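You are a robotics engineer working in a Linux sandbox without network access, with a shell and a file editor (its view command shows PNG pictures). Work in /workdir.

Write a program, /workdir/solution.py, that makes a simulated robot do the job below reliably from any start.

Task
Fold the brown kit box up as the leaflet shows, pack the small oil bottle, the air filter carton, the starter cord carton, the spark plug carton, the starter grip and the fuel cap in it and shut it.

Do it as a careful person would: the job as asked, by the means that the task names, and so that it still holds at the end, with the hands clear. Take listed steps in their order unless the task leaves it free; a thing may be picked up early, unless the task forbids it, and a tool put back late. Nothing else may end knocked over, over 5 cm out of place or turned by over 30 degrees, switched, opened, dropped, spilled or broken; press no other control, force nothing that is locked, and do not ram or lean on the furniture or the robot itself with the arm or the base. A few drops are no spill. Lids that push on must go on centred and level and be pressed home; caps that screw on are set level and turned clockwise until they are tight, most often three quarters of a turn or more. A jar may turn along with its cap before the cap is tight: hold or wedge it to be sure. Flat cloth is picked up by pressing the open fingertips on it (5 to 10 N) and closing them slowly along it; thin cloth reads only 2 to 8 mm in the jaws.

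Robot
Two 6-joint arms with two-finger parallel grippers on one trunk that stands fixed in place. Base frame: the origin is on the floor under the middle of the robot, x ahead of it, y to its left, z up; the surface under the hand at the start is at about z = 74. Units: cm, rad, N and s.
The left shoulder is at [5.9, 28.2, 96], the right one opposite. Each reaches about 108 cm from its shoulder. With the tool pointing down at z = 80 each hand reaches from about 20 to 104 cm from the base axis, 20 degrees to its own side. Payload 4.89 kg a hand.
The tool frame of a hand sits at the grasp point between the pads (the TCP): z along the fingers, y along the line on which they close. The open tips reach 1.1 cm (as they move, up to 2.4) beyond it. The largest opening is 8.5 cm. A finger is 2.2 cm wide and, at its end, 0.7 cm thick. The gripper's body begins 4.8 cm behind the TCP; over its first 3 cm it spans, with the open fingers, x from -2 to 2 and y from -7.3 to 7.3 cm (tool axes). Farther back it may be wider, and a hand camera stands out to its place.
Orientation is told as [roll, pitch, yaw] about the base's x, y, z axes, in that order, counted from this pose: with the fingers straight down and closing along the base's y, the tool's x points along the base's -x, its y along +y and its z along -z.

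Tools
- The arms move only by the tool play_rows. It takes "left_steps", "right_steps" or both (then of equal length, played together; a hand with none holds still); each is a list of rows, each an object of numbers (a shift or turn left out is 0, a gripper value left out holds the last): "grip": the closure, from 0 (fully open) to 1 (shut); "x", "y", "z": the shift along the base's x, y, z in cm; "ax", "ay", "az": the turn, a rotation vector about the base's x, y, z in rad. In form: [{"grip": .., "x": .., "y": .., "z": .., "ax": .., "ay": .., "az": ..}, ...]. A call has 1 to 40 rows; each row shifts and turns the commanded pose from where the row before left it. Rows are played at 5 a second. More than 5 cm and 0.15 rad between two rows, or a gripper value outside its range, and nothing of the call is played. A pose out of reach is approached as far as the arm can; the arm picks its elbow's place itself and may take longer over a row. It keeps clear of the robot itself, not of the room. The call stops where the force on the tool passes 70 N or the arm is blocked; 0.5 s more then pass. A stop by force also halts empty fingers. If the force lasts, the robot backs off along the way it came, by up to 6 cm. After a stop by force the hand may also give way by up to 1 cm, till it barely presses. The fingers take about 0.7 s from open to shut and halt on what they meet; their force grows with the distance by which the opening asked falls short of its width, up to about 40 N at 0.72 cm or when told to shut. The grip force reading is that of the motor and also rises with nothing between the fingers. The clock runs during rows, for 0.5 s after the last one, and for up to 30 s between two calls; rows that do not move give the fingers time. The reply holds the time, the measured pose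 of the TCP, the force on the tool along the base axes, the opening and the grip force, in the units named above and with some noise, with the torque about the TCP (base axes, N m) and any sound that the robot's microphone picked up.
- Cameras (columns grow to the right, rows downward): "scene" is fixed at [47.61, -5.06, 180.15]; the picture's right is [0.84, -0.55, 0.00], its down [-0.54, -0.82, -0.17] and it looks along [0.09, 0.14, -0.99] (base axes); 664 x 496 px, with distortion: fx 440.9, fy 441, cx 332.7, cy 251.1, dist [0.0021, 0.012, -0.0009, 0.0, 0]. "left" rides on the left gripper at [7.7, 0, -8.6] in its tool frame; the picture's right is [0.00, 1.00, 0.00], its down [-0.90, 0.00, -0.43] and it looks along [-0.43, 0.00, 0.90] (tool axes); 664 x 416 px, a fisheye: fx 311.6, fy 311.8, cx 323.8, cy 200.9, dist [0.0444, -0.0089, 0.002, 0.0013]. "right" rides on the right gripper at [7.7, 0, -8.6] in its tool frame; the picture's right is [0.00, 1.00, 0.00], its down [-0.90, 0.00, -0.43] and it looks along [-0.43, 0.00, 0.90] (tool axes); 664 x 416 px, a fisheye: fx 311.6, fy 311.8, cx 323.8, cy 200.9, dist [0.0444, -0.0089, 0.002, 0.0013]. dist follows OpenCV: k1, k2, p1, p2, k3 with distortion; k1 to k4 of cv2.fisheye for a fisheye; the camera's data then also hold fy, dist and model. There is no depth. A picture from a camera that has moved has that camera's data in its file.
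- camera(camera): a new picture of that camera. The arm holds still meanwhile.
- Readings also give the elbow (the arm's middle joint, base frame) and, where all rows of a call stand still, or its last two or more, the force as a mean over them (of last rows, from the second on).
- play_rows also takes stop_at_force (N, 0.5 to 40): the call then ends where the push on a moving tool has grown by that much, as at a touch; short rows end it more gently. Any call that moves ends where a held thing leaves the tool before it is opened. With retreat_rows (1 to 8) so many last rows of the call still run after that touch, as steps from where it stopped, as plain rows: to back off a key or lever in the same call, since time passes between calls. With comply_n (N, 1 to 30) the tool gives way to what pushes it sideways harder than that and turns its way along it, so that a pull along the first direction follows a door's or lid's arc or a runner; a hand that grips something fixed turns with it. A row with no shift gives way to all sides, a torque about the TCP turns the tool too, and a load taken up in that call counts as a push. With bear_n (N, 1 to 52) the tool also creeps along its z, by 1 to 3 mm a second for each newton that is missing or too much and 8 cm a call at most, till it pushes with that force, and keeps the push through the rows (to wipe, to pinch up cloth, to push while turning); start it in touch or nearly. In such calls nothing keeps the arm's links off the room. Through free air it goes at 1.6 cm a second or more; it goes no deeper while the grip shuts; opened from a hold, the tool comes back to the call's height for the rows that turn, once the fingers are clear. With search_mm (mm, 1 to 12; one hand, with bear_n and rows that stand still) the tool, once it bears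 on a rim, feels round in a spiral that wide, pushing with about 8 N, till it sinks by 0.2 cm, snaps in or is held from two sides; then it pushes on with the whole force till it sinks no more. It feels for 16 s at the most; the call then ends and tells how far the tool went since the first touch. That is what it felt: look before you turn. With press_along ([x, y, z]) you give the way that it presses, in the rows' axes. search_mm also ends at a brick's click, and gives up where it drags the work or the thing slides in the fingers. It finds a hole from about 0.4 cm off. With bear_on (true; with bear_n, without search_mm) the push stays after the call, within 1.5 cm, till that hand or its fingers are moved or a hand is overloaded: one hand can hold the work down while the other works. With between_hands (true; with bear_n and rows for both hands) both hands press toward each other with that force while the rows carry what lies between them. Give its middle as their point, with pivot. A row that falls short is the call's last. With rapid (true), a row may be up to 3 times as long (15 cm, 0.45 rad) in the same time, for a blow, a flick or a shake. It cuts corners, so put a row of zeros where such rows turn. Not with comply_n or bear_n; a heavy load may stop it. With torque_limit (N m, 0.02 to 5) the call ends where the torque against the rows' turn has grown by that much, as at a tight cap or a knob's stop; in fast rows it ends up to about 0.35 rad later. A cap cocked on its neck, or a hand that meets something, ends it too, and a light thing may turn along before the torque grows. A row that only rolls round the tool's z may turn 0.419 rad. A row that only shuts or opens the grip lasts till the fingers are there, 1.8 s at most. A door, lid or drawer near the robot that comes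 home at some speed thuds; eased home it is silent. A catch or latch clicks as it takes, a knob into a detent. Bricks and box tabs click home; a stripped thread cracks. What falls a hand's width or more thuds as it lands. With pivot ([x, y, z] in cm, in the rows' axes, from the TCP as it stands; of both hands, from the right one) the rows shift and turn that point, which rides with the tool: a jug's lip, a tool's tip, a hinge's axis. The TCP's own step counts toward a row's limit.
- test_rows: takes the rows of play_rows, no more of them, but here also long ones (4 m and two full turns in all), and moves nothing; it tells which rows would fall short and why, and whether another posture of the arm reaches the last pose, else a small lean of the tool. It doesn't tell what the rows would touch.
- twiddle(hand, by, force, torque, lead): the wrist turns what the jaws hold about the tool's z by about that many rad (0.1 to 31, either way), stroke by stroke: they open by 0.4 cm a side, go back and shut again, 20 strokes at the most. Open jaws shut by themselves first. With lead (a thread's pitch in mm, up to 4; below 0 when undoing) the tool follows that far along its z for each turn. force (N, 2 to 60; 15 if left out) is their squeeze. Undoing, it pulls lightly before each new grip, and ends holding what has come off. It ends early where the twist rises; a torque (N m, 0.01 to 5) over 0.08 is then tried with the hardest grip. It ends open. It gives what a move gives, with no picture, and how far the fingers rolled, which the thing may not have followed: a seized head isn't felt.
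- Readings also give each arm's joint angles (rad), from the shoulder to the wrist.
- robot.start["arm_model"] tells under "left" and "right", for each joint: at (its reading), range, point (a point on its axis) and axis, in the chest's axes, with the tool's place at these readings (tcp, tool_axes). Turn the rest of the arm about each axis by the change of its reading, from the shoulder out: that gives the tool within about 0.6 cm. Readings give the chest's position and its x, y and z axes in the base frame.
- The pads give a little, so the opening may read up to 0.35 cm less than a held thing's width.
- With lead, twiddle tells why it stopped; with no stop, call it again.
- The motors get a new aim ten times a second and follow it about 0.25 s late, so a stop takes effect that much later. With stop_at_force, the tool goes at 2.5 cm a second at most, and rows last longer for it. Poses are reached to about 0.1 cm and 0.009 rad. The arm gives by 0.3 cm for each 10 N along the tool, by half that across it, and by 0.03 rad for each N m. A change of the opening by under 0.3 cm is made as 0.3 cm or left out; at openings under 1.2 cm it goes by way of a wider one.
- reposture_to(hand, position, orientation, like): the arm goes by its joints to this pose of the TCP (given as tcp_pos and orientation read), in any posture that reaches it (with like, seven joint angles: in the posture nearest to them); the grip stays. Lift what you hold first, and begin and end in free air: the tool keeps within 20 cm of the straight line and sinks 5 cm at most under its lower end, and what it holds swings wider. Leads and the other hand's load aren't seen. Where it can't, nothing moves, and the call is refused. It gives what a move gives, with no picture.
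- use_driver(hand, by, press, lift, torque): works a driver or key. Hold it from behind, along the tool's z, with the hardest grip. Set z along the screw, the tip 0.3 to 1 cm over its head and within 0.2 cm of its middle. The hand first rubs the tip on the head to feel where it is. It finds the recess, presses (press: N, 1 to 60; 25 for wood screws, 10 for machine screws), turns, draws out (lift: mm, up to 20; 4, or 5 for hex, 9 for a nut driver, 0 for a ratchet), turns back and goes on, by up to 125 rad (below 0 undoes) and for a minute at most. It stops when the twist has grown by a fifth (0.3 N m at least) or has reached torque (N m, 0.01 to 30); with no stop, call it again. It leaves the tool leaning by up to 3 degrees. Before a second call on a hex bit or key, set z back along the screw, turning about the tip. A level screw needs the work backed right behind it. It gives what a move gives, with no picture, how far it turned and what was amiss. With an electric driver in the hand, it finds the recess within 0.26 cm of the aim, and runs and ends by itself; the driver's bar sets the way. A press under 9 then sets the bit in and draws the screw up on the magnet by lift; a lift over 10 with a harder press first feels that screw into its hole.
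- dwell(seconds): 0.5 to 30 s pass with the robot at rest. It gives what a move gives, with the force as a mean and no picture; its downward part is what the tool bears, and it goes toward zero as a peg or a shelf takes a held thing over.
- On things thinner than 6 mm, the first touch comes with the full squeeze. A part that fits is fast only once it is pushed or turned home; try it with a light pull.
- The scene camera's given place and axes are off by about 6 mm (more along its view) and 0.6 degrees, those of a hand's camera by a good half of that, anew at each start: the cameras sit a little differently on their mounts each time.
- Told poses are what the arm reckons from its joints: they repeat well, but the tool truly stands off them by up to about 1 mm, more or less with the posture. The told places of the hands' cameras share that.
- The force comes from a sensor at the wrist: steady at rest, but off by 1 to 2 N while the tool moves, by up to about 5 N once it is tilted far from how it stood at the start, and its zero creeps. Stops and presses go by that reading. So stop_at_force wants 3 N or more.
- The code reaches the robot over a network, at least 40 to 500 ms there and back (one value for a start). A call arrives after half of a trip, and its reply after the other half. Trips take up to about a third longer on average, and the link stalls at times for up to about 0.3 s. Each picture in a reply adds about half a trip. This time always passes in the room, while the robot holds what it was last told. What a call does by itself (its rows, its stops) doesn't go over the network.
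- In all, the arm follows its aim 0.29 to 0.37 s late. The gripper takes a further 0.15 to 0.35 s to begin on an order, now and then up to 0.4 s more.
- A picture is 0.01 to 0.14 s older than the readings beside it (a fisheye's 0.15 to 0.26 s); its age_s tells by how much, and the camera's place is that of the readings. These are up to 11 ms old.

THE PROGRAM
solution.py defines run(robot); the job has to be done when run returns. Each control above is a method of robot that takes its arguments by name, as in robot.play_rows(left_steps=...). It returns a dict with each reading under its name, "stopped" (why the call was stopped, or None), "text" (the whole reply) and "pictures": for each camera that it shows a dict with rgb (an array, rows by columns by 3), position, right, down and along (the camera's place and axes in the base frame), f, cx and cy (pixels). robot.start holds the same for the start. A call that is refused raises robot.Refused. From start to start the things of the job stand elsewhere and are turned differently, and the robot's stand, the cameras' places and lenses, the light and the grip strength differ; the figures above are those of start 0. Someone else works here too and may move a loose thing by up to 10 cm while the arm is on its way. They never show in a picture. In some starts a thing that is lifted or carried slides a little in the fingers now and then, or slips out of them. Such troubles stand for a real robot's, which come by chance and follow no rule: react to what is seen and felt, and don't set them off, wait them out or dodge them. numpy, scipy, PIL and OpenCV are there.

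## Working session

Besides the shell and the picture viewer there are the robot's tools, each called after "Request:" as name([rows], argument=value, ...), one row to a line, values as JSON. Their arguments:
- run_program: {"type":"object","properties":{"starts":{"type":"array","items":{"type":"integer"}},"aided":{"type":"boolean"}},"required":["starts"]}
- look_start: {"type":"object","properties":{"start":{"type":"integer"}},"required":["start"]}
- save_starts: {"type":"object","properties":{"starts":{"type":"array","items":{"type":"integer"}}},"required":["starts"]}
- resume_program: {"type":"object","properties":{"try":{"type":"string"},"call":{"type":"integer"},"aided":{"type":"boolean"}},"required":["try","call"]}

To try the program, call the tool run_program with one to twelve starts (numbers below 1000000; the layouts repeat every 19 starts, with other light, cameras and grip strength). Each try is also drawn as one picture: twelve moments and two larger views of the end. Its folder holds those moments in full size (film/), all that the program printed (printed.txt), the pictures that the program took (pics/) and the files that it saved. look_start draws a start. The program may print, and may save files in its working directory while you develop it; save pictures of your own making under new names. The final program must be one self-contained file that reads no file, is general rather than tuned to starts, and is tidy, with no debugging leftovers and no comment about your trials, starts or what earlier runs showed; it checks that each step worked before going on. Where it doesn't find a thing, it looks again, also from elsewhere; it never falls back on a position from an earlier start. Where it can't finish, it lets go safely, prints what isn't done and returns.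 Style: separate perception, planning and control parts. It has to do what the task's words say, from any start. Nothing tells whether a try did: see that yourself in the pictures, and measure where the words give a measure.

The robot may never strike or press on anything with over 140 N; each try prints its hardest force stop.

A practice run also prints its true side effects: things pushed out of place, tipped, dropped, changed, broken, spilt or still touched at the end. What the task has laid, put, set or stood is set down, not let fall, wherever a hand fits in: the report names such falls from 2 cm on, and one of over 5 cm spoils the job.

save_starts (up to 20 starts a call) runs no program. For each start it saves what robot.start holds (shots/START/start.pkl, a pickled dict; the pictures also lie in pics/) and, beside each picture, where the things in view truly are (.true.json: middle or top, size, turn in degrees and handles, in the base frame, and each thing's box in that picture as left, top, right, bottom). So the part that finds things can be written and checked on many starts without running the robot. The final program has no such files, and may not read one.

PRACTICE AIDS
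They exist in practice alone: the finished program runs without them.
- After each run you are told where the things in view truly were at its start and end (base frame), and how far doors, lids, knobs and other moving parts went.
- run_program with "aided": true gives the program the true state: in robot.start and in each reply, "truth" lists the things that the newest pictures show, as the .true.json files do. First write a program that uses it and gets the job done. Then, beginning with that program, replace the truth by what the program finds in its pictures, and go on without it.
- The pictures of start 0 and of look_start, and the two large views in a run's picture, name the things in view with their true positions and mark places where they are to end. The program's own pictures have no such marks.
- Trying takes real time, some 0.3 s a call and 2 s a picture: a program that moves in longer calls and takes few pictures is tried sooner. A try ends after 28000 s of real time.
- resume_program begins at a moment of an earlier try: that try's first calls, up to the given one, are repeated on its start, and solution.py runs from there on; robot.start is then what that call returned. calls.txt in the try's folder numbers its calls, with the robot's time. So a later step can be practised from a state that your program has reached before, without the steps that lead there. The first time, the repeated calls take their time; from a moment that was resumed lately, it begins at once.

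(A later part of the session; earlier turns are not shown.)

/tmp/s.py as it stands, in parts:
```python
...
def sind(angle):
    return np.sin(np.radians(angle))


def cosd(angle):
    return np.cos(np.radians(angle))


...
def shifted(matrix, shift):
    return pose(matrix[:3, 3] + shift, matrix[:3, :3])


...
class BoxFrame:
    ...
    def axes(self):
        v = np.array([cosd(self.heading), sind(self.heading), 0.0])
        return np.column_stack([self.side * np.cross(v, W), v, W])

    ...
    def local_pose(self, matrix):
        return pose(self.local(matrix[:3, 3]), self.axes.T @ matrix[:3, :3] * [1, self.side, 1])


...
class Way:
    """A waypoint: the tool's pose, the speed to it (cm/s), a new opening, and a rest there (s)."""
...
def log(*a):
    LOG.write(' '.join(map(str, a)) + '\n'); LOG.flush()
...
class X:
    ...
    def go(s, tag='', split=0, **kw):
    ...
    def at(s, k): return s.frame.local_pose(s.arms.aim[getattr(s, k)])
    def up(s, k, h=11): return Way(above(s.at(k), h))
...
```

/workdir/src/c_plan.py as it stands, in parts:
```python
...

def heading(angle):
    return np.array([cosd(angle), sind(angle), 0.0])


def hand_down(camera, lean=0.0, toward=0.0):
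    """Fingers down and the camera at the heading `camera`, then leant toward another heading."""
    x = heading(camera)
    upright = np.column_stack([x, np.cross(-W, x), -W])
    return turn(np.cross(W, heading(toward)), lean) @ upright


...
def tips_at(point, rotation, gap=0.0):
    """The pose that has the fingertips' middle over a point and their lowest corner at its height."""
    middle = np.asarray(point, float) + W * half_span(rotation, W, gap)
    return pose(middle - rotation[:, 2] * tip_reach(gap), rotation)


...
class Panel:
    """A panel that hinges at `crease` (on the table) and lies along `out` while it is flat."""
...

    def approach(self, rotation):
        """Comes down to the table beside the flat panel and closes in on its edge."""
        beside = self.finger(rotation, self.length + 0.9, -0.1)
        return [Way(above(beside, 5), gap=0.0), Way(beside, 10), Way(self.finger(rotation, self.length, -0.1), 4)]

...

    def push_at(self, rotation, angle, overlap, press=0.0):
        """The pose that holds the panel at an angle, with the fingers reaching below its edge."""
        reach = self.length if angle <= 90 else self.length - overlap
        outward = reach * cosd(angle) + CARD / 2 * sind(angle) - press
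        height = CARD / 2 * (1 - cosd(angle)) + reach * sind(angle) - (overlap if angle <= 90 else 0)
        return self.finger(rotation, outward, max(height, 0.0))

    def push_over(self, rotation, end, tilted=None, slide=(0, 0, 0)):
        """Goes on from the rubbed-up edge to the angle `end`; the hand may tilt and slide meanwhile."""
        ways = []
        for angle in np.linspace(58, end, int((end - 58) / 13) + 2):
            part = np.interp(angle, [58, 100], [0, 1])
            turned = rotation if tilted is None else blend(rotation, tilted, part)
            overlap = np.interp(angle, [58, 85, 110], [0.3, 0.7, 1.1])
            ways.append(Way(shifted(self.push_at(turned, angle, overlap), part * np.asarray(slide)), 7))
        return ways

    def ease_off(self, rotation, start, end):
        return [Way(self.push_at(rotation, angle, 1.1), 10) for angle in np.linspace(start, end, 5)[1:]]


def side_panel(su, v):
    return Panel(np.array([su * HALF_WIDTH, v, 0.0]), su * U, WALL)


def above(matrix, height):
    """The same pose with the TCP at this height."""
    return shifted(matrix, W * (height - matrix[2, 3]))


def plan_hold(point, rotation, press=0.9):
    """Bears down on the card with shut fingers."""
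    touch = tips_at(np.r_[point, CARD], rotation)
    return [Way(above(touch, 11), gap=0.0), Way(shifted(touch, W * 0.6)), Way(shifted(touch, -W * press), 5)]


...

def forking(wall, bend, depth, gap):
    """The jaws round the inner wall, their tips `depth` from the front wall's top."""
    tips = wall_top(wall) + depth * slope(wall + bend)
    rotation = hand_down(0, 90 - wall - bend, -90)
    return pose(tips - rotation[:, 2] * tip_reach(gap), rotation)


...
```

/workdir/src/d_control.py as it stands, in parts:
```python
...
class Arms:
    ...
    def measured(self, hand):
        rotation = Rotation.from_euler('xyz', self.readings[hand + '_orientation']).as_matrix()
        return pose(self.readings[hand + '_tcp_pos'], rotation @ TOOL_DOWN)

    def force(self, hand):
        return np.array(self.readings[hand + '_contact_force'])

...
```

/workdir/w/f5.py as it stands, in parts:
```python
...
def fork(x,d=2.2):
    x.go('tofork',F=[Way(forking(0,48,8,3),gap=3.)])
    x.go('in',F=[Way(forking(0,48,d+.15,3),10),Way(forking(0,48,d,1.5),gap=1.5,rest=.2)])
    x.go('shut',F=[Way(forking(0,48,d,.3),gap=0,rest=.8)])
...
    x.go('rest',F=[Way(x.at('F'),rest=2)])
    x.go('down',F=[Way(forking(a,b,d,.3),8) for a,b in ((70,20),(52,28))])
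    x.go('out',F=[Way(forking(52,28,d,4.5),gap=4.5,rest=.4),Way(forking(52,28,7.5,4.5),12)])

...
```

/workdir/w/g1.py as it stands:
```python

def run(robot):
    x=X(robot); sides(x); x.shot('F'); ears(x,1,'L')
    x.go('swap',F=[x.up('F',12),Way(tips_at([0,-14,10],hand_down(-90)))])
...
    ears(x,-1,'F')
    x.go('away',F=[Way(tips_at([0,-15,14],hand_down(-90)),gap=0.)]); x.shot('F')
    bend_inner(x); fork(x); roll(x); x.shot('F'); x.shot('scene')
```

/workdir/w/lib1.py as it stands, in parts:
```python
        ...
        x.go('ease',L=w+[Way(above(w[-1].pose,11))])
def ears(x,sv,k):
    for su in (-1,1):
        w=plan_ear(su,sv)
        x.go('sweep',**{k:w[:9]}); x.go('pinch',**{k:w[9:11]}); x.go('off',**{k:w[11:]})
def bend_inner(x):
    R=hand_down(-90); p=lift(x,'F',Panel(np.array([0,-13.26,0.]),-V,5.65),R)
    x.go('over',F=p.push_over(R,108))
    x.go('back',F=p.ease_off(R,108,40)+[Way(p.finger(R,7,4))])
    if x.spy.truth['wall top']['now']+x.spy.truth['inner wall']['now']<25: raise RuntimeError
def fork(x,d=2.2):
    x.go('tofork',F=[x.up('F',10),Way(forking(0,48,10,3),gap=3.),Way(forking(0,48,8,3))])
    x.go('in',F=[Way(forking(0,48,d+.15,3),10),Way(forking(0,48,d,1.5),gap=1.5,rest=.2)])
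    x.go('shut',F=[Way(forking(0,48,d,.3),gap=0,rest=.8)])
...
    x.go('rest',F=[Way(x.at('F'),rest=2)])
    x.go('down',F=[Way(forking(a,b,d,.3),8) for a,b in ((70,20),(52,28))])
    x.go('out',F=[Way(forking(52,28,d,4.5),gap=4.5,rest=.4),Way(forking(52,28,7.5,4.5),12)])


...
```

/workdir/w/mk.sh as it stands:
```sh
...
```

View /workdir/runs/024_start4/film.png

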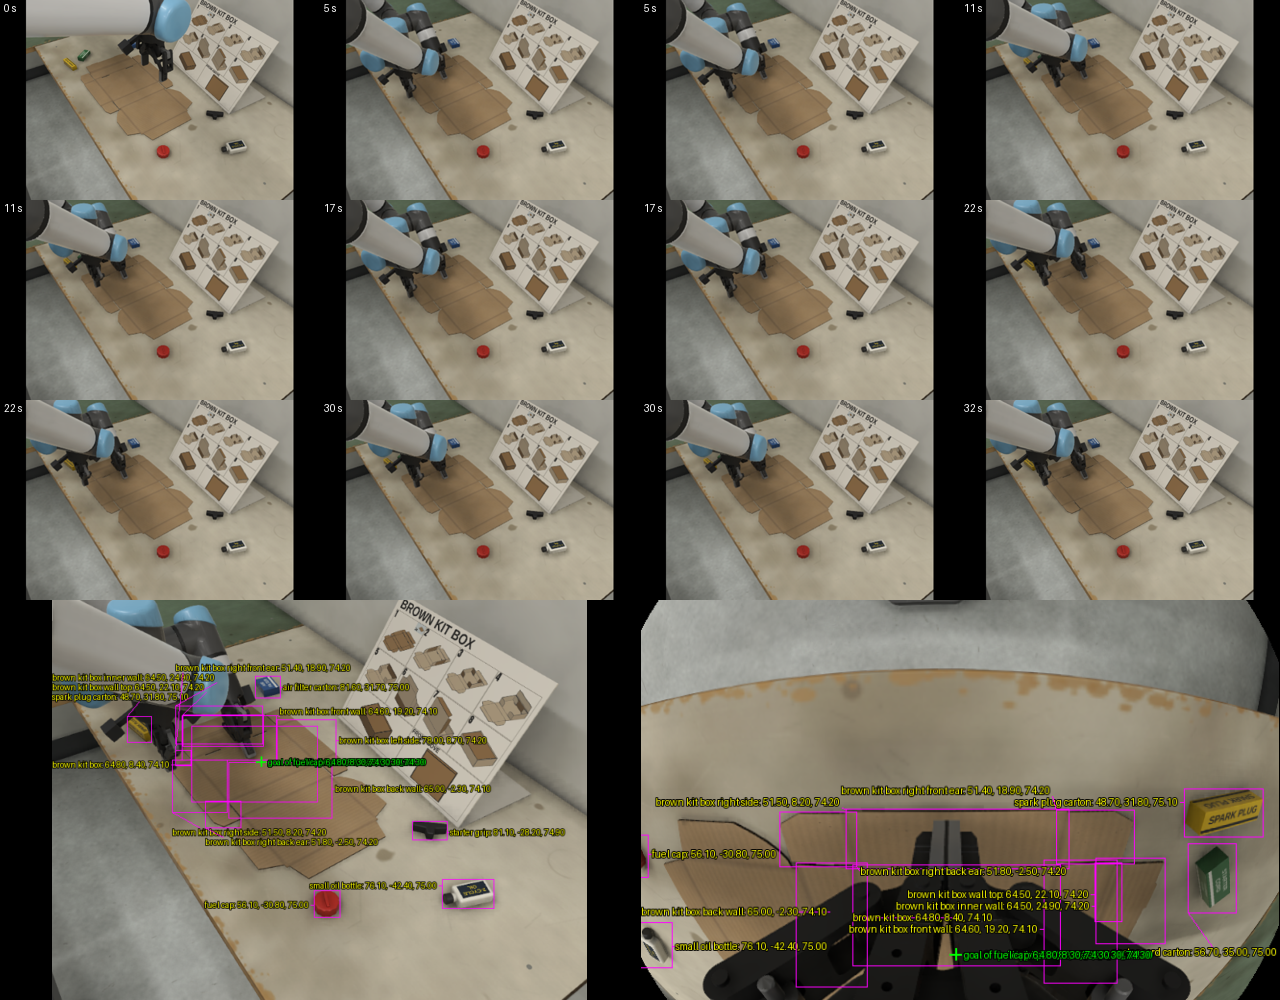

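```bash
cd /workdir; python - <<'EOF'
s=open('src/c_plan.py').read()
i=s.index('    def approach'); j=s.index('    def push_at')
s=s[:i]+'''    def pad(self, camera, outward, height):
        """Open jaws across the panel, the outer finger's pad this far out and the other clear of the card."""
        rotation = hand_down(camera, 4.0, np.degrees(np.arctan2(self.out[1], self.out[0])))
        return tips_at(self.crease + self.out * (outward - RUB_GAP / 2) + W * height, rotation, RUB_GAP)

    def approach(self, camera):
        """Comes down to the table beside the flat panel and closes in on its edge."""
        beside = self.pad(camera, self.length + 0.9, -0.1)
        return [Way(above(beside, 6), gap=RUB_GAP), Way(beside, 10), Way(self.pad(camera, self.length - 0.2, -0.1), 4)]

    def rub_up(self, start):
        """The arc from `start` along which the pressing pad takes the edge up by friction."""
        return [Way(shifted(start, self.length * (self.out * (cosd(angle) - 1) + W * sind(angle))), 1.8 if angle < 35 else 2.5)
                for angle in range(8, 57, 8)]

'''+s[j:]
i=s.index('    def push_over'); j=s.index('    def ease_off')
s=s[:i]+'''    def push_over(self, rotation, end, start=16.0):
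        """Takes a panel that stands a little open already on to the angle `end`."""
        ways = [Way(self.push_at(rotation, start, 1.1, -1.0), 10)]
        for angle in np.linspace(start, end, int((end - start) / 11) + 2):
            ways.append(Way(self.push_at(rotation, angle, 1.1, np.interp(angle, [29, 75], [0.35, 0.0])), 7))
        return ways

'''+s[j:]
s=s.replace("def heading(angle):","RUB_GAP = 7.0\n\n\ndef heading(angle):")
open('src/c_plan.py','w').write(s)
s=open('w/lib1.py').read()
i=s.index('def ears'); j=s.index('def bend_inner'); k=s.index('def fork')
s='''
def lift(x,k,p,cam,N=12):
    for attempt in range(3):
        x.go('to',**{k:p.approach(cam)})
        pa=[float(a) for a in x.frame.axes@-p.out]
        x.go('bear',**{k:[Way(x.at(k),rest=1.4)]},bear_n=N,press_along=pa)
        d=(x.frame.local_pose(x.arms.measured(getattr(x,k)))-p.pad(cam,p.length,0))[:3,3]@p.out
        log('delta',round(d,2))
        x.go('rub',**{k:p.rub_up(x.at(k))},bear_n=N,press_along=pa)
        ok=x.arms.force(getattr(x,k))@x.frame.axes@p.out>4
        x.go('release',**{k:[Way(p.pad(cam,p.length+.6,2.2),8),Way(p.pad(cam,p.length+.6,6))]})
        if ok: return p
    raise RuntimeError
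def over(x,k,p,R,end,hold,back):
    w=p.push_over(R,end)
    x.go('start',**{k:[Way(above(w[0].pose,9),gap=0.)]+w[:5]})
    x.go('over',**{k:w[5:]+[Way(w[-1].pose,rest=hold)]})
    w=p.ease_off(R,end,back)
    x.go('ease',**{k:w+[Way(above(w[-1].pose,11))]})
def sides(x):
    Rw=hand_down(90,18,90)
    x.go('hold',F=plan_hold([0,-1],hand_down(0,40,-90),1.15),L=[Way(above(side_panel(1,2).approach(90)[0].pose,11),gap=RUB_GAP)])
    for su in (1,-1):
        if su<0: x.go('cross',L=[Way(tips_at([0,6,8],Rw)),Way(above(side_panel(su,2.5).approach(90)[0].pose,10))])
        lift(x,'L',side_panel(su,1.5),90)
        over(x,'L',side_panel(su,2.3),Rw,165,4,75)
'''+s[i:j]+'''
def bend_inner(x):
    p=Panel(np.array([0,-13.26,0.]),-V,5.65); R=hand_down(0)
    lift(x,'F',p,0)
    over(x,'F',p,R,105,0,40)
'''+s[k:]
s=s.replace("x.go('tofork',F=[x.up('F',10),Way(forking(0,48,10,3),gap=3.),Way(forking(0,48,8,3))])","x.go('tofork',F=[Way(forking(0,48,8,3),gap=3.)])")
open('w/lib1.py','w').write(s)
s=open('w/g1.py').read()
s=s.replace("tips_at([0,-15,14],hand_down(-90))","tips_at([0,-18,13],hand_down(0))")
open('w/g1.py','w').write(s)
EOF
sh w/mk.sh g1.py; python w/fake.py 4
```

```text
call 2: clear (np.float64(4.6), 6, (30, 25)) reach 0.0 j7 0.96 low 2.2
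call 3: clear (np.float64(4.6), 0, (30, 25)) reach 0.0 j7 0.96 low 2.2
call 4: clear (np.float64(4.5), 13, (26, 37)) reach 0.0 j7 0.98 low 2.2
call 5: clear (np.float64(5.1), 0, (26, 38)) reach 0.0 j7 0.98 low 2.2
call 10: clear (np.float64(5.5), 5, (26, 29)) reach 0.0 j7 1.15 low 2.2
call 11: clear (np.float64(5.5), 0, (26, 29)) reach 0.0 j7 1.15 low 2.2
call 12: clear (np.float64(4.5), 13, (26, 33)) reach 0.0 j7 1.15 low 2.2
call 13: clear (np.float64(5.1), 0, (26, 34)) reach 0.0 j7 1.15 low 2.2
call 55: clear (np.float64(5.4), 0, (26, 25)) reach 0.0 j7 0.17 low 4.6
call 56: clear (np.float64(4.1), 1, (26, 25)) reach 0.0 j7 0.23 low 4.6
call 57: clear (np.float64(4.7), 0, (26, 25)) reach 0.0 j7 0.23 low 4.6
call 58: clear (np.float64(5.3), 0, (26, 25)) reach 0.0 j7 0.22 low 4.6
call 59: clear (np.float64(5.7), 0, (26, 25)) reach 0.0 j7 0.22 low 4.6
call 61: clear (np.float64(4.9), 0, (26, 25)) reach 0.0 j7 0.22 low 4.6
call 62: clear (np.float64(5.9), 0, (26, 25)) reach 0.0 j7 0.22 low 4.6
calls 64 time 146.0
```

```bash
cd /workdir && ls src w && cat src/a_head.py src/c_plan.py src/d_control.py
```

```text
src:
a_head.py
c_plan.py
d_control.py
dev.py

w:
cam.py
devlib.py
e1.py
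e2.py
e3.py
e4.py
e5.py
e6.py
e7.py
f1.py
f2.py
f3.py
f4.py
f5.py
fake.py
g1.py
g2.py
kin.py
leaf007.png
leaf009.png
leaf011.png
leaf013.png
leaf016.png
lg.sh
lib1.py
m1.png
m2.png
mk.sh
mont.py
off.py
r.png
rect.py
starts.txt
t.py
top.py
"""Fold the brown kit box, pack the six parts in it and shut it.

Lengths are in cm, forces in N, angles in degrees unless a name says otherwise.
The box frame has u across the box (toward the robot), v from the front wall
toward the lid and w up from the table.
"""
from dataclasses import dataclass
from typing import Optional

import cv2
import numpy as np
from scipy import ndimage
from scipy.optimize import least_squares
from scipy.spatial.transform import Rotation

# ----------------------------------------------------------------------------
# Geometry
# ----------------------------------------------------------------------------

HANDS = ('left', 'right')
U, V, W = np.eye(3)
TABLE_Z = 74.0
TOOL_DOWN = np.diag([-1.0, 1.0, -1.0])
MAX_GAP = 8.5
FINGER_WIDTH, FINGER_THICK = 2.2, 0.7

CARD = 0.3
HALF_WIDTH, HALF_DEPTH, WALL = 10.65, 8.15, 5.1
EAR_V, EAR = 7.85, 5.7
WALL_TOP, INNER_WALL = 0.7, 4.95
LID_V, LID_HALF, LID = HALF_DEPTH + WALL, 10.2, 15.3
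FLAP_V, FLAP, WING = LID_V + LID, 4.2, 4.2


class Trouble(Exception):
    """A step did not work out."""


def sind(angle):
    return np.sin(np.radians(angle))


def cosd(angle):
    return np.cos(np.radians(angle))


def turn(axis, angle):
    return Rotation.from_rotvec(np.asarray(axis, float) * np.radians(angle)).as_matrix()


def wrap(angle, period=360.0):
    return (angle + period / 2) % period - period / 2


def pose(position, rotation):
    matrix = np.eye(4)
    matrix[:3, :3], matrix[:3, 3] = rotation, position
    return matrix


def shifted(matrix, shift):
    return pose(matrix[:3, 3] + shift, matrix[:3, :3])


def tip_reach(gap):
    """How far the fingertips stand beyond the TCP at this opening."""
    return np.sqrt(5.75 ** 2 - (gap / 2 - 0.55) ** 2) - 3.3


@dataclass(frozen=True)
class BoxFrame:
    """Where the box lies. `heading` is the direction from its front wall to its lid."""
    x: float
    y: float
    heading: float

    @property
    def side(self):
        """+1 with the lid on the robot's right, -1 (a mirrored frame) with it on its left."""
        return 1.0 if sind(self.heading) < 0 else -1.0

    @property
    def axes(self):
        v = np.array([cosd(self.heading), sind(self.heading), 0.0])
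        return np.column_stack([self.side * np.cross(v, W), v, W])

    @property
    def front_hand(self):
        return 'left' if self.side > 0 else 'right'

    @property
    def lid_hand(self):
        return 'right' if self.side > 0 else 'left'

    def points(self, local):
        return np.asarray(local, float) @ self.axes.T + [self.x, self.y, TABLE_Z]

    def local(self, points):
        return (np.asarray(points, float) - [self.x, self.y, TABLE_Z]) @ self.axes

    def tool_pose(self, local):
        return pose(self.points(local[:3, 3]), self.axes @ local[:3, :3] * [1, self.side, 1])

    def local_pose(self, matrix):
        return pose(self.local(matrix[:3, 3]), self.axes.T @ matrix[:3, :3] * [1, self.side, 1])


@dataclass(frozen=True)
class Way:
    """A waypoint: the tool's pose, the speed to it (cm/s), a new opening, and a rest there (s)."""
    pose: np.ndarray
    speed: float = 22.0
    gap: Optional[float] = None
    rest: float = 0.0



# ----------------------------------------------------------------------------
# Planning: waypoints in the box frame
# ----------------------------------------------------------------------------

RUB_GAP = 7.0


def heading(angle):
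    return np.array([cosd(angle), sind(angle), 0.0])


def hand_down(camera, lean=0.0, toward=0.0):
    """Fingers down and the camera at the heading `camera`, then leant toward another heading."""
    x = heading(camera)
    upright = np.column_stack([x, np.cross(-W, x), -W])
    return turn(np.cross(W, heading(toward)), lean) @ upright


def blend(first, second, part):
    return Rotation.from_rotvec(Rotation.from_matrix(second @ first.T).as_rotvec() * part).as_matrix() @ first


def half_span(rotation, direction, gap=0.0):
    """How far the fingertips spread from their middle in a direction."""
    x, y, _ = np.abs(direction @ rotation)
    return x * FINGER_WIDTH / 2 + y * (gap / 2 + FINGER_THICK)


def tips_at(point, rotation, gap=0.0):
    """The pose that has the fingertips' middle over a point and their lowest corner at its height."""
    middle = np.asarray(point, float) + W * half_span(rotation, W, gap)
    return pose(middle - rotation[:, 2] * tip_reach(gap), rotation)


@dataclass(frozen=True)
class Panel:
    """A panel that hinges at `crease` (on the table) and lies along `out` while it is flat."""
    crease: np.ndarray
    out: np.ndarray
    length: float

    def finger(self, rotation, outward, height):
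        """Shut fingers with their leading face this far out from the crease."""
        return tips_at(self.crease + self.out * (outward + half_span(rotation, self.out)) + W * height, rotation)

    def pad(self, camera, outward, height):
        """Open jaws across the panel, the outer finger's pad this far out and the other clear of the card."""
        rotation = hand_down(camera, 4.0, np.degrees(np.arctan2(self.out[1], self.out[0])))
        return tips_at(self.crease + self.out * (outward - RUB_GAP / 2) + W * height, rotation, RUB_GAP)

    def approach(self, camera):
        """Comes down to the table beside the flat panel and closes in on its edge."""
        beside = self.pad(camera, self.length + 0.9, -0.1)
        return [Way(above(beside, 6), gap=RUB_GAP), Way(beside, 10), Way(self.pad(camera, self.length - 0.2, -0.1), 4)]

    def rub_up(self, start):
        """The arc from `start` along which the pressing pad takes the edge up by friction."""
        return [Way(shifted(start, self.length * (self.out * (cosd(angle) - 1) + W * sind(angle))), 1.8 if angle < 35 else 2.5)
                for angle in range(8, 57, 8)]

    def push_at(self, rotation, angle, overlap, press=0.0):
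        """The pose that holds the panel at an angle, with the fingers reaching below its edge."""
        reach = self.length if angle <= 90 else self.length - overlap
        outward = reach * cosd(angle) + CARD / 2 * sind(angle) - press
        height = CARD / 2 * (1 - cosd(angle)) + reach * sind(angle) - (overlap if angle <= 90 else 0)
        return self.finger(rotation, outward, max(height, 0.0))

    def push_over(self, rotation, end, start=16.0):
        """Takes a panel that stands a little open already on to the angle `end`."""
        ways = [Way(self.push_at(rotation, start, 1.1, -1.0), 10)]
        for angle in np.linspace(start, end, int((end - start) / 11) + 2):
            ways.append(Way(self.push_at(rotation, angle, 1.1, np.interp(angle, [29, 75], [0.35, 0.0])), 7))
        return ways

    def ease_off(self, rotation, start, end):
        return [Way(self.push_at(rotation, angle, 1.1), 10) for angle in np.linspace(start, end, 5)[1:]]


def side_panel(su, v):
    return Panel(np.array([su * HALF_WIDTH, v, 0.0]), su * U, WALL)


def above(matrix, height):
    """The same pose with the TCP at this height."""
    return shifted(matrix, W * (height - matrix[2, 3]))


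def plan_hold(point, rotation, press=0.9):
    """Bears down on the card with shut fingers."""
    touch = tips_at(np.r_[point, CARD], rotation)
    return [Way(above(touch, 11), gap=0.0), Way(shifted(touch, W * 0.6)), Way(shifted(touch, -W * press), 5)]


def plan_ear(su, sv, pinch=1.7):
    """Sweeps an ear round with one finger and pinches it toward its side, so that it sets square."""
    rotation, gap, radius, height = hand_down(90 * sv), 5.0, 3.0, 2.8

    def jaws(outward, along, width):
        return tips_at([su * (HALF_WIDTH + outward), sv * (EAR_V + along), height], rotation, width)

    def sweeping(angle):
        return jaws(0.2 + gap / 2 + FINGER_THICK * cosd(angle) - radius * sind(angle), radius * cosd(angle) + FINGER_WIDTH / 2, gap)

    start = shifted(sweeping(0), su * U * 4.0)
    ways = [Way(above(start, 10), gap=gap), Way(start)]
    ways += [Way(sweeping(angle), 9) for angle in (0, 25, 50, 75, 90)]
    ways += [Way(jaws(-0.3, -0.1, gap), 7), Way(jaws(-1.6, -0.4, gap), 7)]
    ways += [Way(jaws(-1.0, -1.3, 3.2), 5, gap=3.2), Way(jaws(0.35 - pinch / 2, -2.3, pinch), 3, gap=pinch, rest=1.4)]
    ways += [Way(above(ways[-1].pose, 10), 12)]
    return ways


def slope(angle):
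    """The direction of a front panel that stands at this angle to its flat place."""
    return -V * cosd(angle) + W * sind(angle)


def wall_top(angle):
    return np.array([0.0, -HALF_DEPTH, CARD / 2]) + WALL * slope(angle)


def forking(wall, bend, depth, gap):
    """The jaws round the inner wall, their tips `depth` from the front wall's top."""
    tips = wall_top(wall) + depth * slope(wall + bend)
    rotation = hand_down(0, 90 - wall - bend, -90)
    return pose(tips - rotation[:, 2] * tip_reach(gap), rotation)


def rolling(wall, bend, lean, gap, radius=3.6):
    """The inner finger's tip on the inner wall, which is bent from the front wall by `bend`."""
    rotation = hand_down(0, lean, -90)
    along, normal = slope(wall + bend), slope(wall + bend - 90)
    contact = wall_top(wall) + WALL_TOP * slope(wall + min(bend, 90)) + (radius - WALL_TOP) * along + CARD / 2 * normal
    inward = -rotation[:, 1]
    corner = gap / 2 + (FINGER_THICK if inward @ normal < 0 else 0)
    return pose(contact - inward * corner - rotation[:, 2] * tip_reach(gap), rotation)

# ----------------------------------------------------------------------------
# Control
# ----------------------------------------------------------------------------

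class Arms:
    """Turns waypoints into rows and keeps track of the readings and the commanded poses."""
    ROW_TIME, ROW_TURN, CALL_ROWS, GIVE = 0.2, 0.14, 40, 0.015

    def __init__(self, robot):
        self.robot = robot
        self.readings = dict(robot.start)
        self.aim = {hand: self.measured(hand) for hand in HANDS}
        self.opening = {hand: self.gap(hand) for hand in HANDS}
        self.adrift = set(HANDS)

    def measured(self, hand):
        rotation = Rotation.from_euler('xyz', self.readings[hand + '_orientation']).as_matrix()
        return pose(self.readings[hand + '_tcp_pos'], rotation @ TOOL_DOWN)

    def force(self, hand):
        return np.array(self.readings[hand + '_contact_force'])

    def gap(self, hand):
        return self.readings[hand + '_finger_gap']

    def picture(self, camera):
        return self.robot.camera(camera=camera)['pictures'][camera]

    def _rows(self, hand, ways):
        rows, last = [], self.aim[hand]
        for way in ways:
            shift = way.pose[:3, 3] - last[:3, 3]
            twist = Rotation.from_matrix(way.pose[:3, :3] @ last[:3, :3].T).as_rotvec()
            count = int(np.ceil(max(np.linalg.norm(shift) / (way.speed * self.ROW_TIME),
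                                    np.linalg.norm(twist) / self.ROW_TURN, 1e-3)))
            step = dict(zip(('x', 'y', 'z', 'ax', 'ay', 'az'), (np.r_[shift, twist] / count).tolist()))
            leg = [dict(step) for _ in range(count)]
            leg += [{'x': 0.0} for _ in range(int(round(way.rest / self.ROW_TIME)))]
            if way.gap is not None:
                leg[0]['grip'] = float(np.clip(1 - way.gap / MAX_GAP, 0, 1))
                self.opening[hand] = way.gap
            rows += leg
            last = way.pose
        return rows

    def follow(self, paths, **options):
        """Plays the hands' waypoints together. Tells whether an asked-for force stop came."""
        rows = {hand: self._rows(hand, ways) for hand, ways in paths.items()}
        total = max(map(len, rows.values()))
        for hand_rows in rows.values():
            hand_rows += [{'x': 0.0} for _ in range(total - len(hand_rows))]
        for first in range(0, total, self.CALL_ROWS):
            steps = {hand + '_steps': rows[hand][first:first + self.CALL_ROWS] for hand in rows}
            reply = self.robot.play_rows(**steps, **options)
            self.readings.update(reply)
            short = [line for line in reply['text'].splitlines() if 'out of reach' in line]
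            if reply['stopped'] or short:
                self.aim.update({hand: self.measured(hand) for hand in paths})
                if 'stop_at_force' in options and 'as was asked' in (reply['stopped'] or ''):
                    return True
                raise Trouble(reply['stopped'] or short[0])
        for hand, ways in paths.items():
            self.aim[hand] = ways[-1].pose
            if 'bear_n' in options:
                self.adrift.add(hand)
                self.aim[hand] = shifted(self.measured(hand), -self.GIVE * self.force(hand))
            elif hand in self.adrift and np.linalg.norm(self.force(hand)) < 2.0:
                self.adrift.remove(hand)
                self.aim[hand] = self.measured(hand)
        return False
```

```bash
cd /workdir && cat src/dev.py w/lib1.py w/g1.py w/lg.sh w/mk.sh
```

```text
# ---------------------------------------------------------------- development only
np.set_printoptions(precision=2, suppress=True, linewidth=200)
LOG = open('log.txt', 'w')
def log(*a):
    LOG.write(' '.join(map(str, a)) + '\n'); LOG.flush()
class Spy:
    """Wraps the robot, logs every call and keeps the truth."""
    def __init__(s, robot):
        s.r = robot; s.start = robot.start; s.Refused = robot.Refused; s.n = 0; s.truth = {}; s.frame = None; s.last = {}; s.tag = ''; s.note(robot.start)
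    def note(s, r):
        s.fresh = {t['name'].replace('brown kit box ', ''): t for t in r.get('truth', [])}; s.truth.update(s.fresh)
    def true_frame(s):
        b = s.truth['brown kit box']; return BoxFrame(b['centre'][0], b['centre'][1], b['yaw'] + 90)
    def angles(s):
        now = {(''.join(w[0] for w in n.split()) if ' ' in n else n): round(t['now']) for n, t in s.fresh.items() if 'now' in t}
        b = s.fresh.get('brown kit box')
        if b: now['box'] = (b['centre'][0], b['centre'][1], b['centre'][2], b['yaw'], b['tilt'])
        o = ' '.join(f'{k}={v}' for k, v in now.items() if s.last.get(k, 0) != v); s.last.update(now); return o
    def __getattr__(s, name):
        def call(**kw):
            r = getattr(s.r, name)(**kw); s.n += 1; s.lastr = r
            if name == 'test_rows': return r
            s.note(r); o = f'#{s.n} {s.tag}'; s.tag = ''
            if name == 'camera': o += ' shot ' + kw['camera']
            else:
                o += f" {r['t']:.0f}s"
                for h in HANDS:
                    if h + '_steps' in kw or name == 'dwell':
                        p, F = np.array(r[h + '_tcp_pos']), np.array(r[h + '_contact_force'])
                        if s.frame: p, F = s.frame.local(p), F @ s.frame.axes
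                        o += f" {h[0].upper()}({p[0]:.1f},{p[1]:.1f},{p[2]:.1f}) F({F[0]:.0f},{F[1]:.0f},{F[2]:.0f}) g{r[h + '_finger_gap']:.1f}"
                extra = [l for l in r['text'].split('\n') if l.strip() and not l.startswith(('t:', 'left_', 'right_', 'chest', 'stopped', 'stops so far')) and 'joints allow' not in l]
                if r['stopped'] or extra: o += ' !! ' + (r['stopped'] or '')[:100] + ' / '.join(extra)[:200]
            log(o, s.angles()); return r
        return call
class X:
    def __init__(s, robot):
        s.spy = Spy(robot); s.arms = Arms(s.spy); s.sync()
    def sync(s):
        s.frame = s.spy.frame = s.spy.true_frame(); s.F, s.L = s.frame.front_hand, s.frame.lid_hand
    def go(s, tag='', split=0, **kw):
        paths = {h: kw.pop(k) for k, h in (('F', s.F), ('L', s.L)) if k in kw}
        paths = {h: [Way(s.frame.tool_pose(w.pose), w.speed, w.gap, w.rest) for w in ws] for h, ws in paths.items()}
        if split:
            for i in range(0, max(map(len, paths.values())), split):
                s.spy.tag = f'{tag}{i}'; s.arms.follow({h: p[i:i + split] for h, p in paths.items()}, **kw)
            return
        s.spy.tag = tag
        return s.arms.follow(paths, **kw)
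    def at(s, k): return s.frame.local_pose(s.arms.aim[getattr(s, k)])
    def up(s, k, h=11): return Way(above(s.at(k), h))
    def shot(s, c): return s.arms.picture(getattr(s, c, c))

def lift(x,k,p,cam,N=12):
    for attempt in range(3):
        x.go('to',**{k:p.approach(cam)})
        pa=[float(a) for a in x.frame.axes@-p.out]
        x.go('bear',**{k:[Way(x.at(k),rest=1.4)]},bear_n=N,press_along=pa)
        d=(x.frame.local_pose(x.arms.measured(getattr(x,k)))-p.pad(cam,p.length,0))[:3,3]@p.out
        log('delta',round(d,2))
        x.go('rub',**{k:p.rub_up(x.at(k))},bear_n=N,press_along=pa)
        ok=x.arms.force(getattr(x,k))@x.frame.axes@p.out>4
        x.go('release',**{k:[Way(p.pad(cam,p.length+.6,2.2),8),Way(p.pad(cam,p.length+.6,6))]})
        if ok: return p
    raise RuntimeError
def over(x,k,p,R,end,hold,back):
    w=p.push_over(R,end)
    x.go('start',**{k:[Way(above(w[0].pose,9),gap=0.)]+w[:5]})
    x.go('over',**{k:w[5:]+[Way(w[-1].pose,rest=hold)]})
    w=p.ease_off(R,end,back)
    x.go('ease',**{k:w+[Way(above(w[-1].pose,11))]})
def sides(x):
    Rw=hand_down(90,18,90)
    x.go('hold',F=plan_hold([0,-1],hand_down(0,40,-90),1.15),L=[Way(above(side_panel(1,2).approach(90)[0].pose,11),gap=RUB_GAP)])
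    for su in (1,-1):
        if su<0: x.go('cross',L=[Way(tips_at([0,6,8],Rw)),Way(above(side_panel(su,2.5).approach(90)[0].pose,10))])
        lift(x,'L',side_panel(su,1.5),90)
        over(x,'L',side_panel(su,2.3),Rw,165,4,75)
def ears(x,sv,k):
    for su in (-1,1):
        w=plan_ear(su,sv)
        x.go('sweep',**{k:w[:9]}); x.go('pinch',**{k:w[9:11]}); x.go('off',**{k:w[11:]})

def bend_inner(x):
    p=Panel(np.array([0,-13.26,0.]),-V,5.65); R=hand_down(0)
    lift(x,'F',p,0)
    over(x,'F',p,R,105,0,40)
def fork(x,d=2.2):
    x.go('tofork',F=[Way(forking(0,48,8,3),gap=3.)])
    x.go('in',F=[Way(forking(0,48,d+.15,3),10),Way(forking(0,48,d,1.5),gap=1.5,rest=.2)])
    x.go('shut',F=[Way(forking(0,48,d,.3),gap=0,rest=.8)])
    x.go('raise',F=[Way(forking(a,b,d,.3),6) for a,b in ((10,45),(20,40),(35,35),(50,27),(65,20),(80,12),(88,8))])
    x.go('rest',F=[Way(x.at('F'),rest=2)])
    x.go('down',F=[Way(forking(a,b,d,.3),8) for a,b in ((70,20),(52,28))])
    x.go('out',F=[Way(forking(52,28,d,4.5),gap=4.5,rest=.4),Way(forking(52,28,7.5,4.5),12)])


def roll(x):
    st=shifted(rolling(45,32,15,4.5),-V*2.2)
    x.go('toroll',F=[Way(above(st,14.5)),Way(st)])
    x.go('roll',F=[Way(rolling(*a),6) for a in ((50,35,15,4.5),(62,45,15,4.5),(75,52,18,4.5))])
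    x.go('roll',F=[Way(rolling(*a),6) for a in ((84,66,20,4.5),(86,80,20,4.5),(87,93,20,4.5))],split=1)
    for b,l,g in ((105,15,4.1),(120,10,3.6),(145,0,2.7),(165,0,1.8),(180,0,1.2)):
        p=rolling(90,b,l,g)
        x.go(f'b{b}',F=[Way(p,5),Way(p,gap=g,rest=.4)])
        if np.linalg.norm(x.arms.force(x.F))>30: raise RuntimeError
    x.go('squeeze',F=[Way(shifted(p,V*.1),gap=0.,rest=1)])
    x.shot('L')
    x.go('open',F=[Way(x.at('F'),gap=3.,rest=.6)])
    x.go('up',F=[x.up('F',16)])

def run(robot):
    x=X(robot); sides(x); x.shot('F'); ears(x,1,'L')
    x.go('swap',F=[x.up('F',12),Way(tips_at([0,-14,10],hand_down(-90)))])
    x.go('hold',L=plan_hold([0,2.3],hand_down(90,26,90),1.15)); x.shot('L')
    ears(x,-1,'F')
    x.go('away',F=[Way(tips_at([0,-18,13],hand_down(0)),gap=0.)]); x.shot('F')
    bend_inner(x); fork(x); roll(x); x.shot('F'); x.shot('scene')
R=$(ls -d /workdir/runs/* | tail -${1:-1} | head -1); date +%T; echo $R; cat $R/log.txt | cut -c1-${2:-220}
cd /workdir; cat src/a_head.py $(ls src/b_*.py 2>/dev/null) src/c_plan.py src/d_control.py $(ls src/e_*.py 2>/dev/null) src/dev.py w/lib1.py w/$1 > solution.py
```

Request:
run_program(starts=[4], aided=true)

```text
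start 4: the program crashed; ended at 78 s after 29 calls; force stops 0; side effects: kit box is still touched; picture: runs/025_start4/film.png
truly, at the start (base frame, cm): brown kit box middle [64.4, 8.4, 74.1], turned -179.0 degrees; small oil bottle middle [76.1, -42.4, 75.0], turned 160.0 degrees; brown kit box inside top [64.4, 8.2, 74.3], turned -179.0 degrees; air filter carton middle [81.6, 31.7, 75.0], turned 82.0 degrees; starter cord carton middle [56.7, 35.0, 75.0], turned 38.0 degrees; spark plug carton middle [48.7, 31.8, 75.1], turned 99.0 degrees; starter grip middle [81.1, -28.2, 74.9], turned -42.0 degrees; fuel cap middle [56.1, -30.8, 75.0], turned -113.0 degrees; brown kit box lid flap middle [64.7, -22.3, 74.1], turned to 0.0 degrees (shut 90.0, open 0.0); brown kit box right lid wing middle [52.4, -13.0, 74.1], turned to 0.0 degrees (shut 90.0, open 0.0); brown kit box lid middle [64.6, -12.5, 74.1], turned to 0.0 degrees (shut 90.0, open 0.0); brown kit box right front ear middle [51.1, 19.0, 74.1], turned to -0.0 degrees (shut 90.0, open 0.0); brown kit box inner wall middle [64.2, 24.9, 74.1], turned to -0.0 degrees (shut 90.0, open 0.0); brown kit box wall top middle [64.2, 22.0, 74.1], turned to -0.0 degrees (shut 90.0, open 0.0); brown kit box front wall middle [64.3, 19.1, 74.1], turned to -0.0 degrees (shut 90.0, open 0.0); brown kit box back wall middle [64.5, -2.3, 74.1], turned to -0.0 degrees (shut 90.0, open 0.0)
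truly, at the end (base frame, cm): brown kit box middle [64.4, 8.4, 74.1], turned -180.0 degrees; small oil bottle middle [76.1, -42.4, 75.0], turned 160.0 degrees; brown kit box inside top [64.4, 8.3, 74.3], turned -180.0 degrees; air filter carton middle [81.6, 31.7, 75.0], turned 82.0 degrees; starter cord carton middle [56.7, 35.0, 75.0], turned 38.0 degrees; spark plug carton middle [48.7, 31.8, 75.1], turned 99.0 degrees; starter grip middle [81.1, -28.2, 74.9], turned -42.0 degrees; fuel cap middle [56.1, -30.8, 75.0], turned -113.0 degrees; brown kit box left side middle [77.0, 8.5, 75.8], turned to 38.7 degrees (shut 90.0, open 0.0); brown kit box front wall middle [64.3, 19.2, 74.1], turned to 0.0 degrees (shut 90.0, open 0.0); brown kit box right side middle [53.6, 8.4, 76.7], turned to 87.3 degrees (shut 90.0, open 0.0); brown kit box left back ear middle [77.1, -2.2, 75.7], turned to 0.1 degrees (shut 90.0, open 0.0); brown kit box wall top middle [64.3, 22.0, 74.2], turned to -0.0 degrees (shut 90.0, open 0.0); brown kit box back wall middle [64.5, -2.3, 74.1], turned to 0.1 degrees (shut 90.0, open 0.0); brown kit box left front ear middle [77.0, 19.3, 75.7], turned to -0.0 degrees (shut 90.0, open 0.0); brown kit box inner wall middle [64.3, 24.9, 74.2], turned to -0.0 degrees (shut 90.0, open 0.0)
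truly, parts that move: brown kit box lid flap turns from 90 (shut) to 0 (open) degrees: 0 at the start, 0 to 0 on the way, 0 at the end; brown kit box right lid wing turns from 90 (shut) to 0 (open) degrees: 0 at the start, 0 to 0 on the way, 0 at the end; brown kit box lid turns from 90 (shut) to 0 (open) degrees: 0 at the start, 0 to 0 on the way, 0 at the end; brown kit box right front ear turns from 90 (shut) to 0 (open) degrees: -0 at the start, -57.2 to -0 on the way, -27.1 at the end; brown kit box inner wall turns from 90 (shut) to 0 (open) degrees: -0 at the start, -0 to -0 on the way, -0 at the end; brown kit box wall top turns from 90 (shut) to 0 (open) degrees: -0 at the start, -0 to -0 on the way, -0 at the end; brown kit box front wall turns from 90 (shut) to 0 (open) degrees: -0 at the start, -0 to -0 on the way, 0 at the end; brown kit box back wall turns from 90 (shut) to 0 (open) degrees: -0 at the start, -0 to 0.1 on the way, 0.1 at the end
Traceback (most recent call last):
  File "solution.py", line 440, in run
    x=X(robot); sides(x); x.shot('F'); ears(x,1,'L')
                ~~~~~^^^
  File "solution.py", line 404, in sides
    lift(x,'L',side_panel(su,1.5),90)
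    ~~~~^^^^^^^^^^^^^^^^^^^^^^^^^^^^^
  File "solution.py", line 392, in lift
    raise RuntimeError
RuntimeError
```

```bash
cd /workdir && sh w/lg.sh
```

```text
07:34:56
/workdir/runs/025_start4
#1 hold 3s L(-0.0,-2.5,2.3) F(3,2,22) g0.0 R(13.3,2.0,11.1) F(1,0,0) g7.0 box=(64.4, 8.4, 74.1, -179.0, 0)
#2 to 5s R(12.3,1.5,1.8) F(6,-0,2) g7.1 
#3 bear 8s R(12.1,1.4,1.8) F(11,0,3) g7.2 box=(64.5, 8.4, 74.1, -179.0, 0)
delta -0.23
#4 rub 12s R(9.1,1.5,6.0) F(1,0,0) g7.0 rs=6
#5 release 13s R(13.0,1.5,7.9) F(1,-0,0) g7.0 
#6 to 15s R(12.1,1.5,1.9) F(2,-0,2) g7.0 
#7 bear 18s R(12.0,1.5,1.8) F(10,-1,2) g7.2 box=(64.6, 8.5, 74.1, -179.0, 0)
delta -0.38
#8 rub 21s R(9.9,1.6,5.9) F(4,-0,-2) g7.0 rs=57
#9 release 23s R(12.9,1.5,8.1) F(1,-0,0) g7.0 rs=26
#10 to 25s R(12.2,1.5,1.9) F(2,-0,1) g7.0 
#11 bear 27s R(11.4,1.5,1.9) F(10,0,4) g7.2 rs=27
delta -0.99
#12 rub 31s R(8.7,1.5,6.0) F(4,-0,-2) g7.0 rs=71
#13 release 33s R(13.0,1.5,8.0) F(1,0,0) g7.0 rs=34
#14 start 36s R(14.7,3.0,5.4) F(3,-0,-1) g0.0 rs=56
#15 over 43s R(7.4,3.0,4.4) F(3,-1,10) g0.0 rs=154 rbe=-57 rfe=-57
#16 ease 45s R(12.8,3.0,11.0) F(1,0,0) g0.0 rs=87 rbe=-27 rfe=-27
#17 cross 47s R(-13.3,2.5,10.1) F(1,0,0) g0.0 
#18 to 49s R(-12.4,1.5,1.9) F(-6,-2,0) g7.1 ls=1
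#19 bear 52s R(-12.2,1.6,2.0) F(-11,-0,-0) g7.2 ls=2 box=(64.5, 8.4, 74.1, -179.0, 0)
delta -0.15
#20 rub 56s R(-8.3,1.5,6.1) F(0,0,0) g7.0 ls=8 box=(64.4, 8.4, 74.1, -179.0, 0)
#21 release 57s R(-13.0,1.5,7.9) F(0,-0,1) g7.0 
#22 to 59s R(-12.2,1.4,1.9) F(-2,-1,1) g7.1 
#23 bear 62s R(-12.0,1.5,2.0) F(-10,-1,2) g7.2 ls=10 box=(64.4, 8.4, 74.1, -180.0, 0)
delta -0.32
#24 rub 65s R(-9.7,1.5,6.0) F(-2,-0,-2) g7.1 ls=62
#25 release 67s R(-12.9,1.4,8.0) F(1,0,0) g7.0 ls=28
#26 to 70s R(-12.2,1.5,1.9) F(0,1,1) g7.0 
#27 bear 72s R(-11.3,1.5,2.1) F(-11,-1,6) g7.2 ls=32
delta -1.07
#28 rub 76s R(-8.0,1.5,5.9) F(-2,0,-3) g7.0 ls=81
#29 release 78s R(-13.0,1.5,8.0) F(1,-0,0) g7.0 ls=39
```

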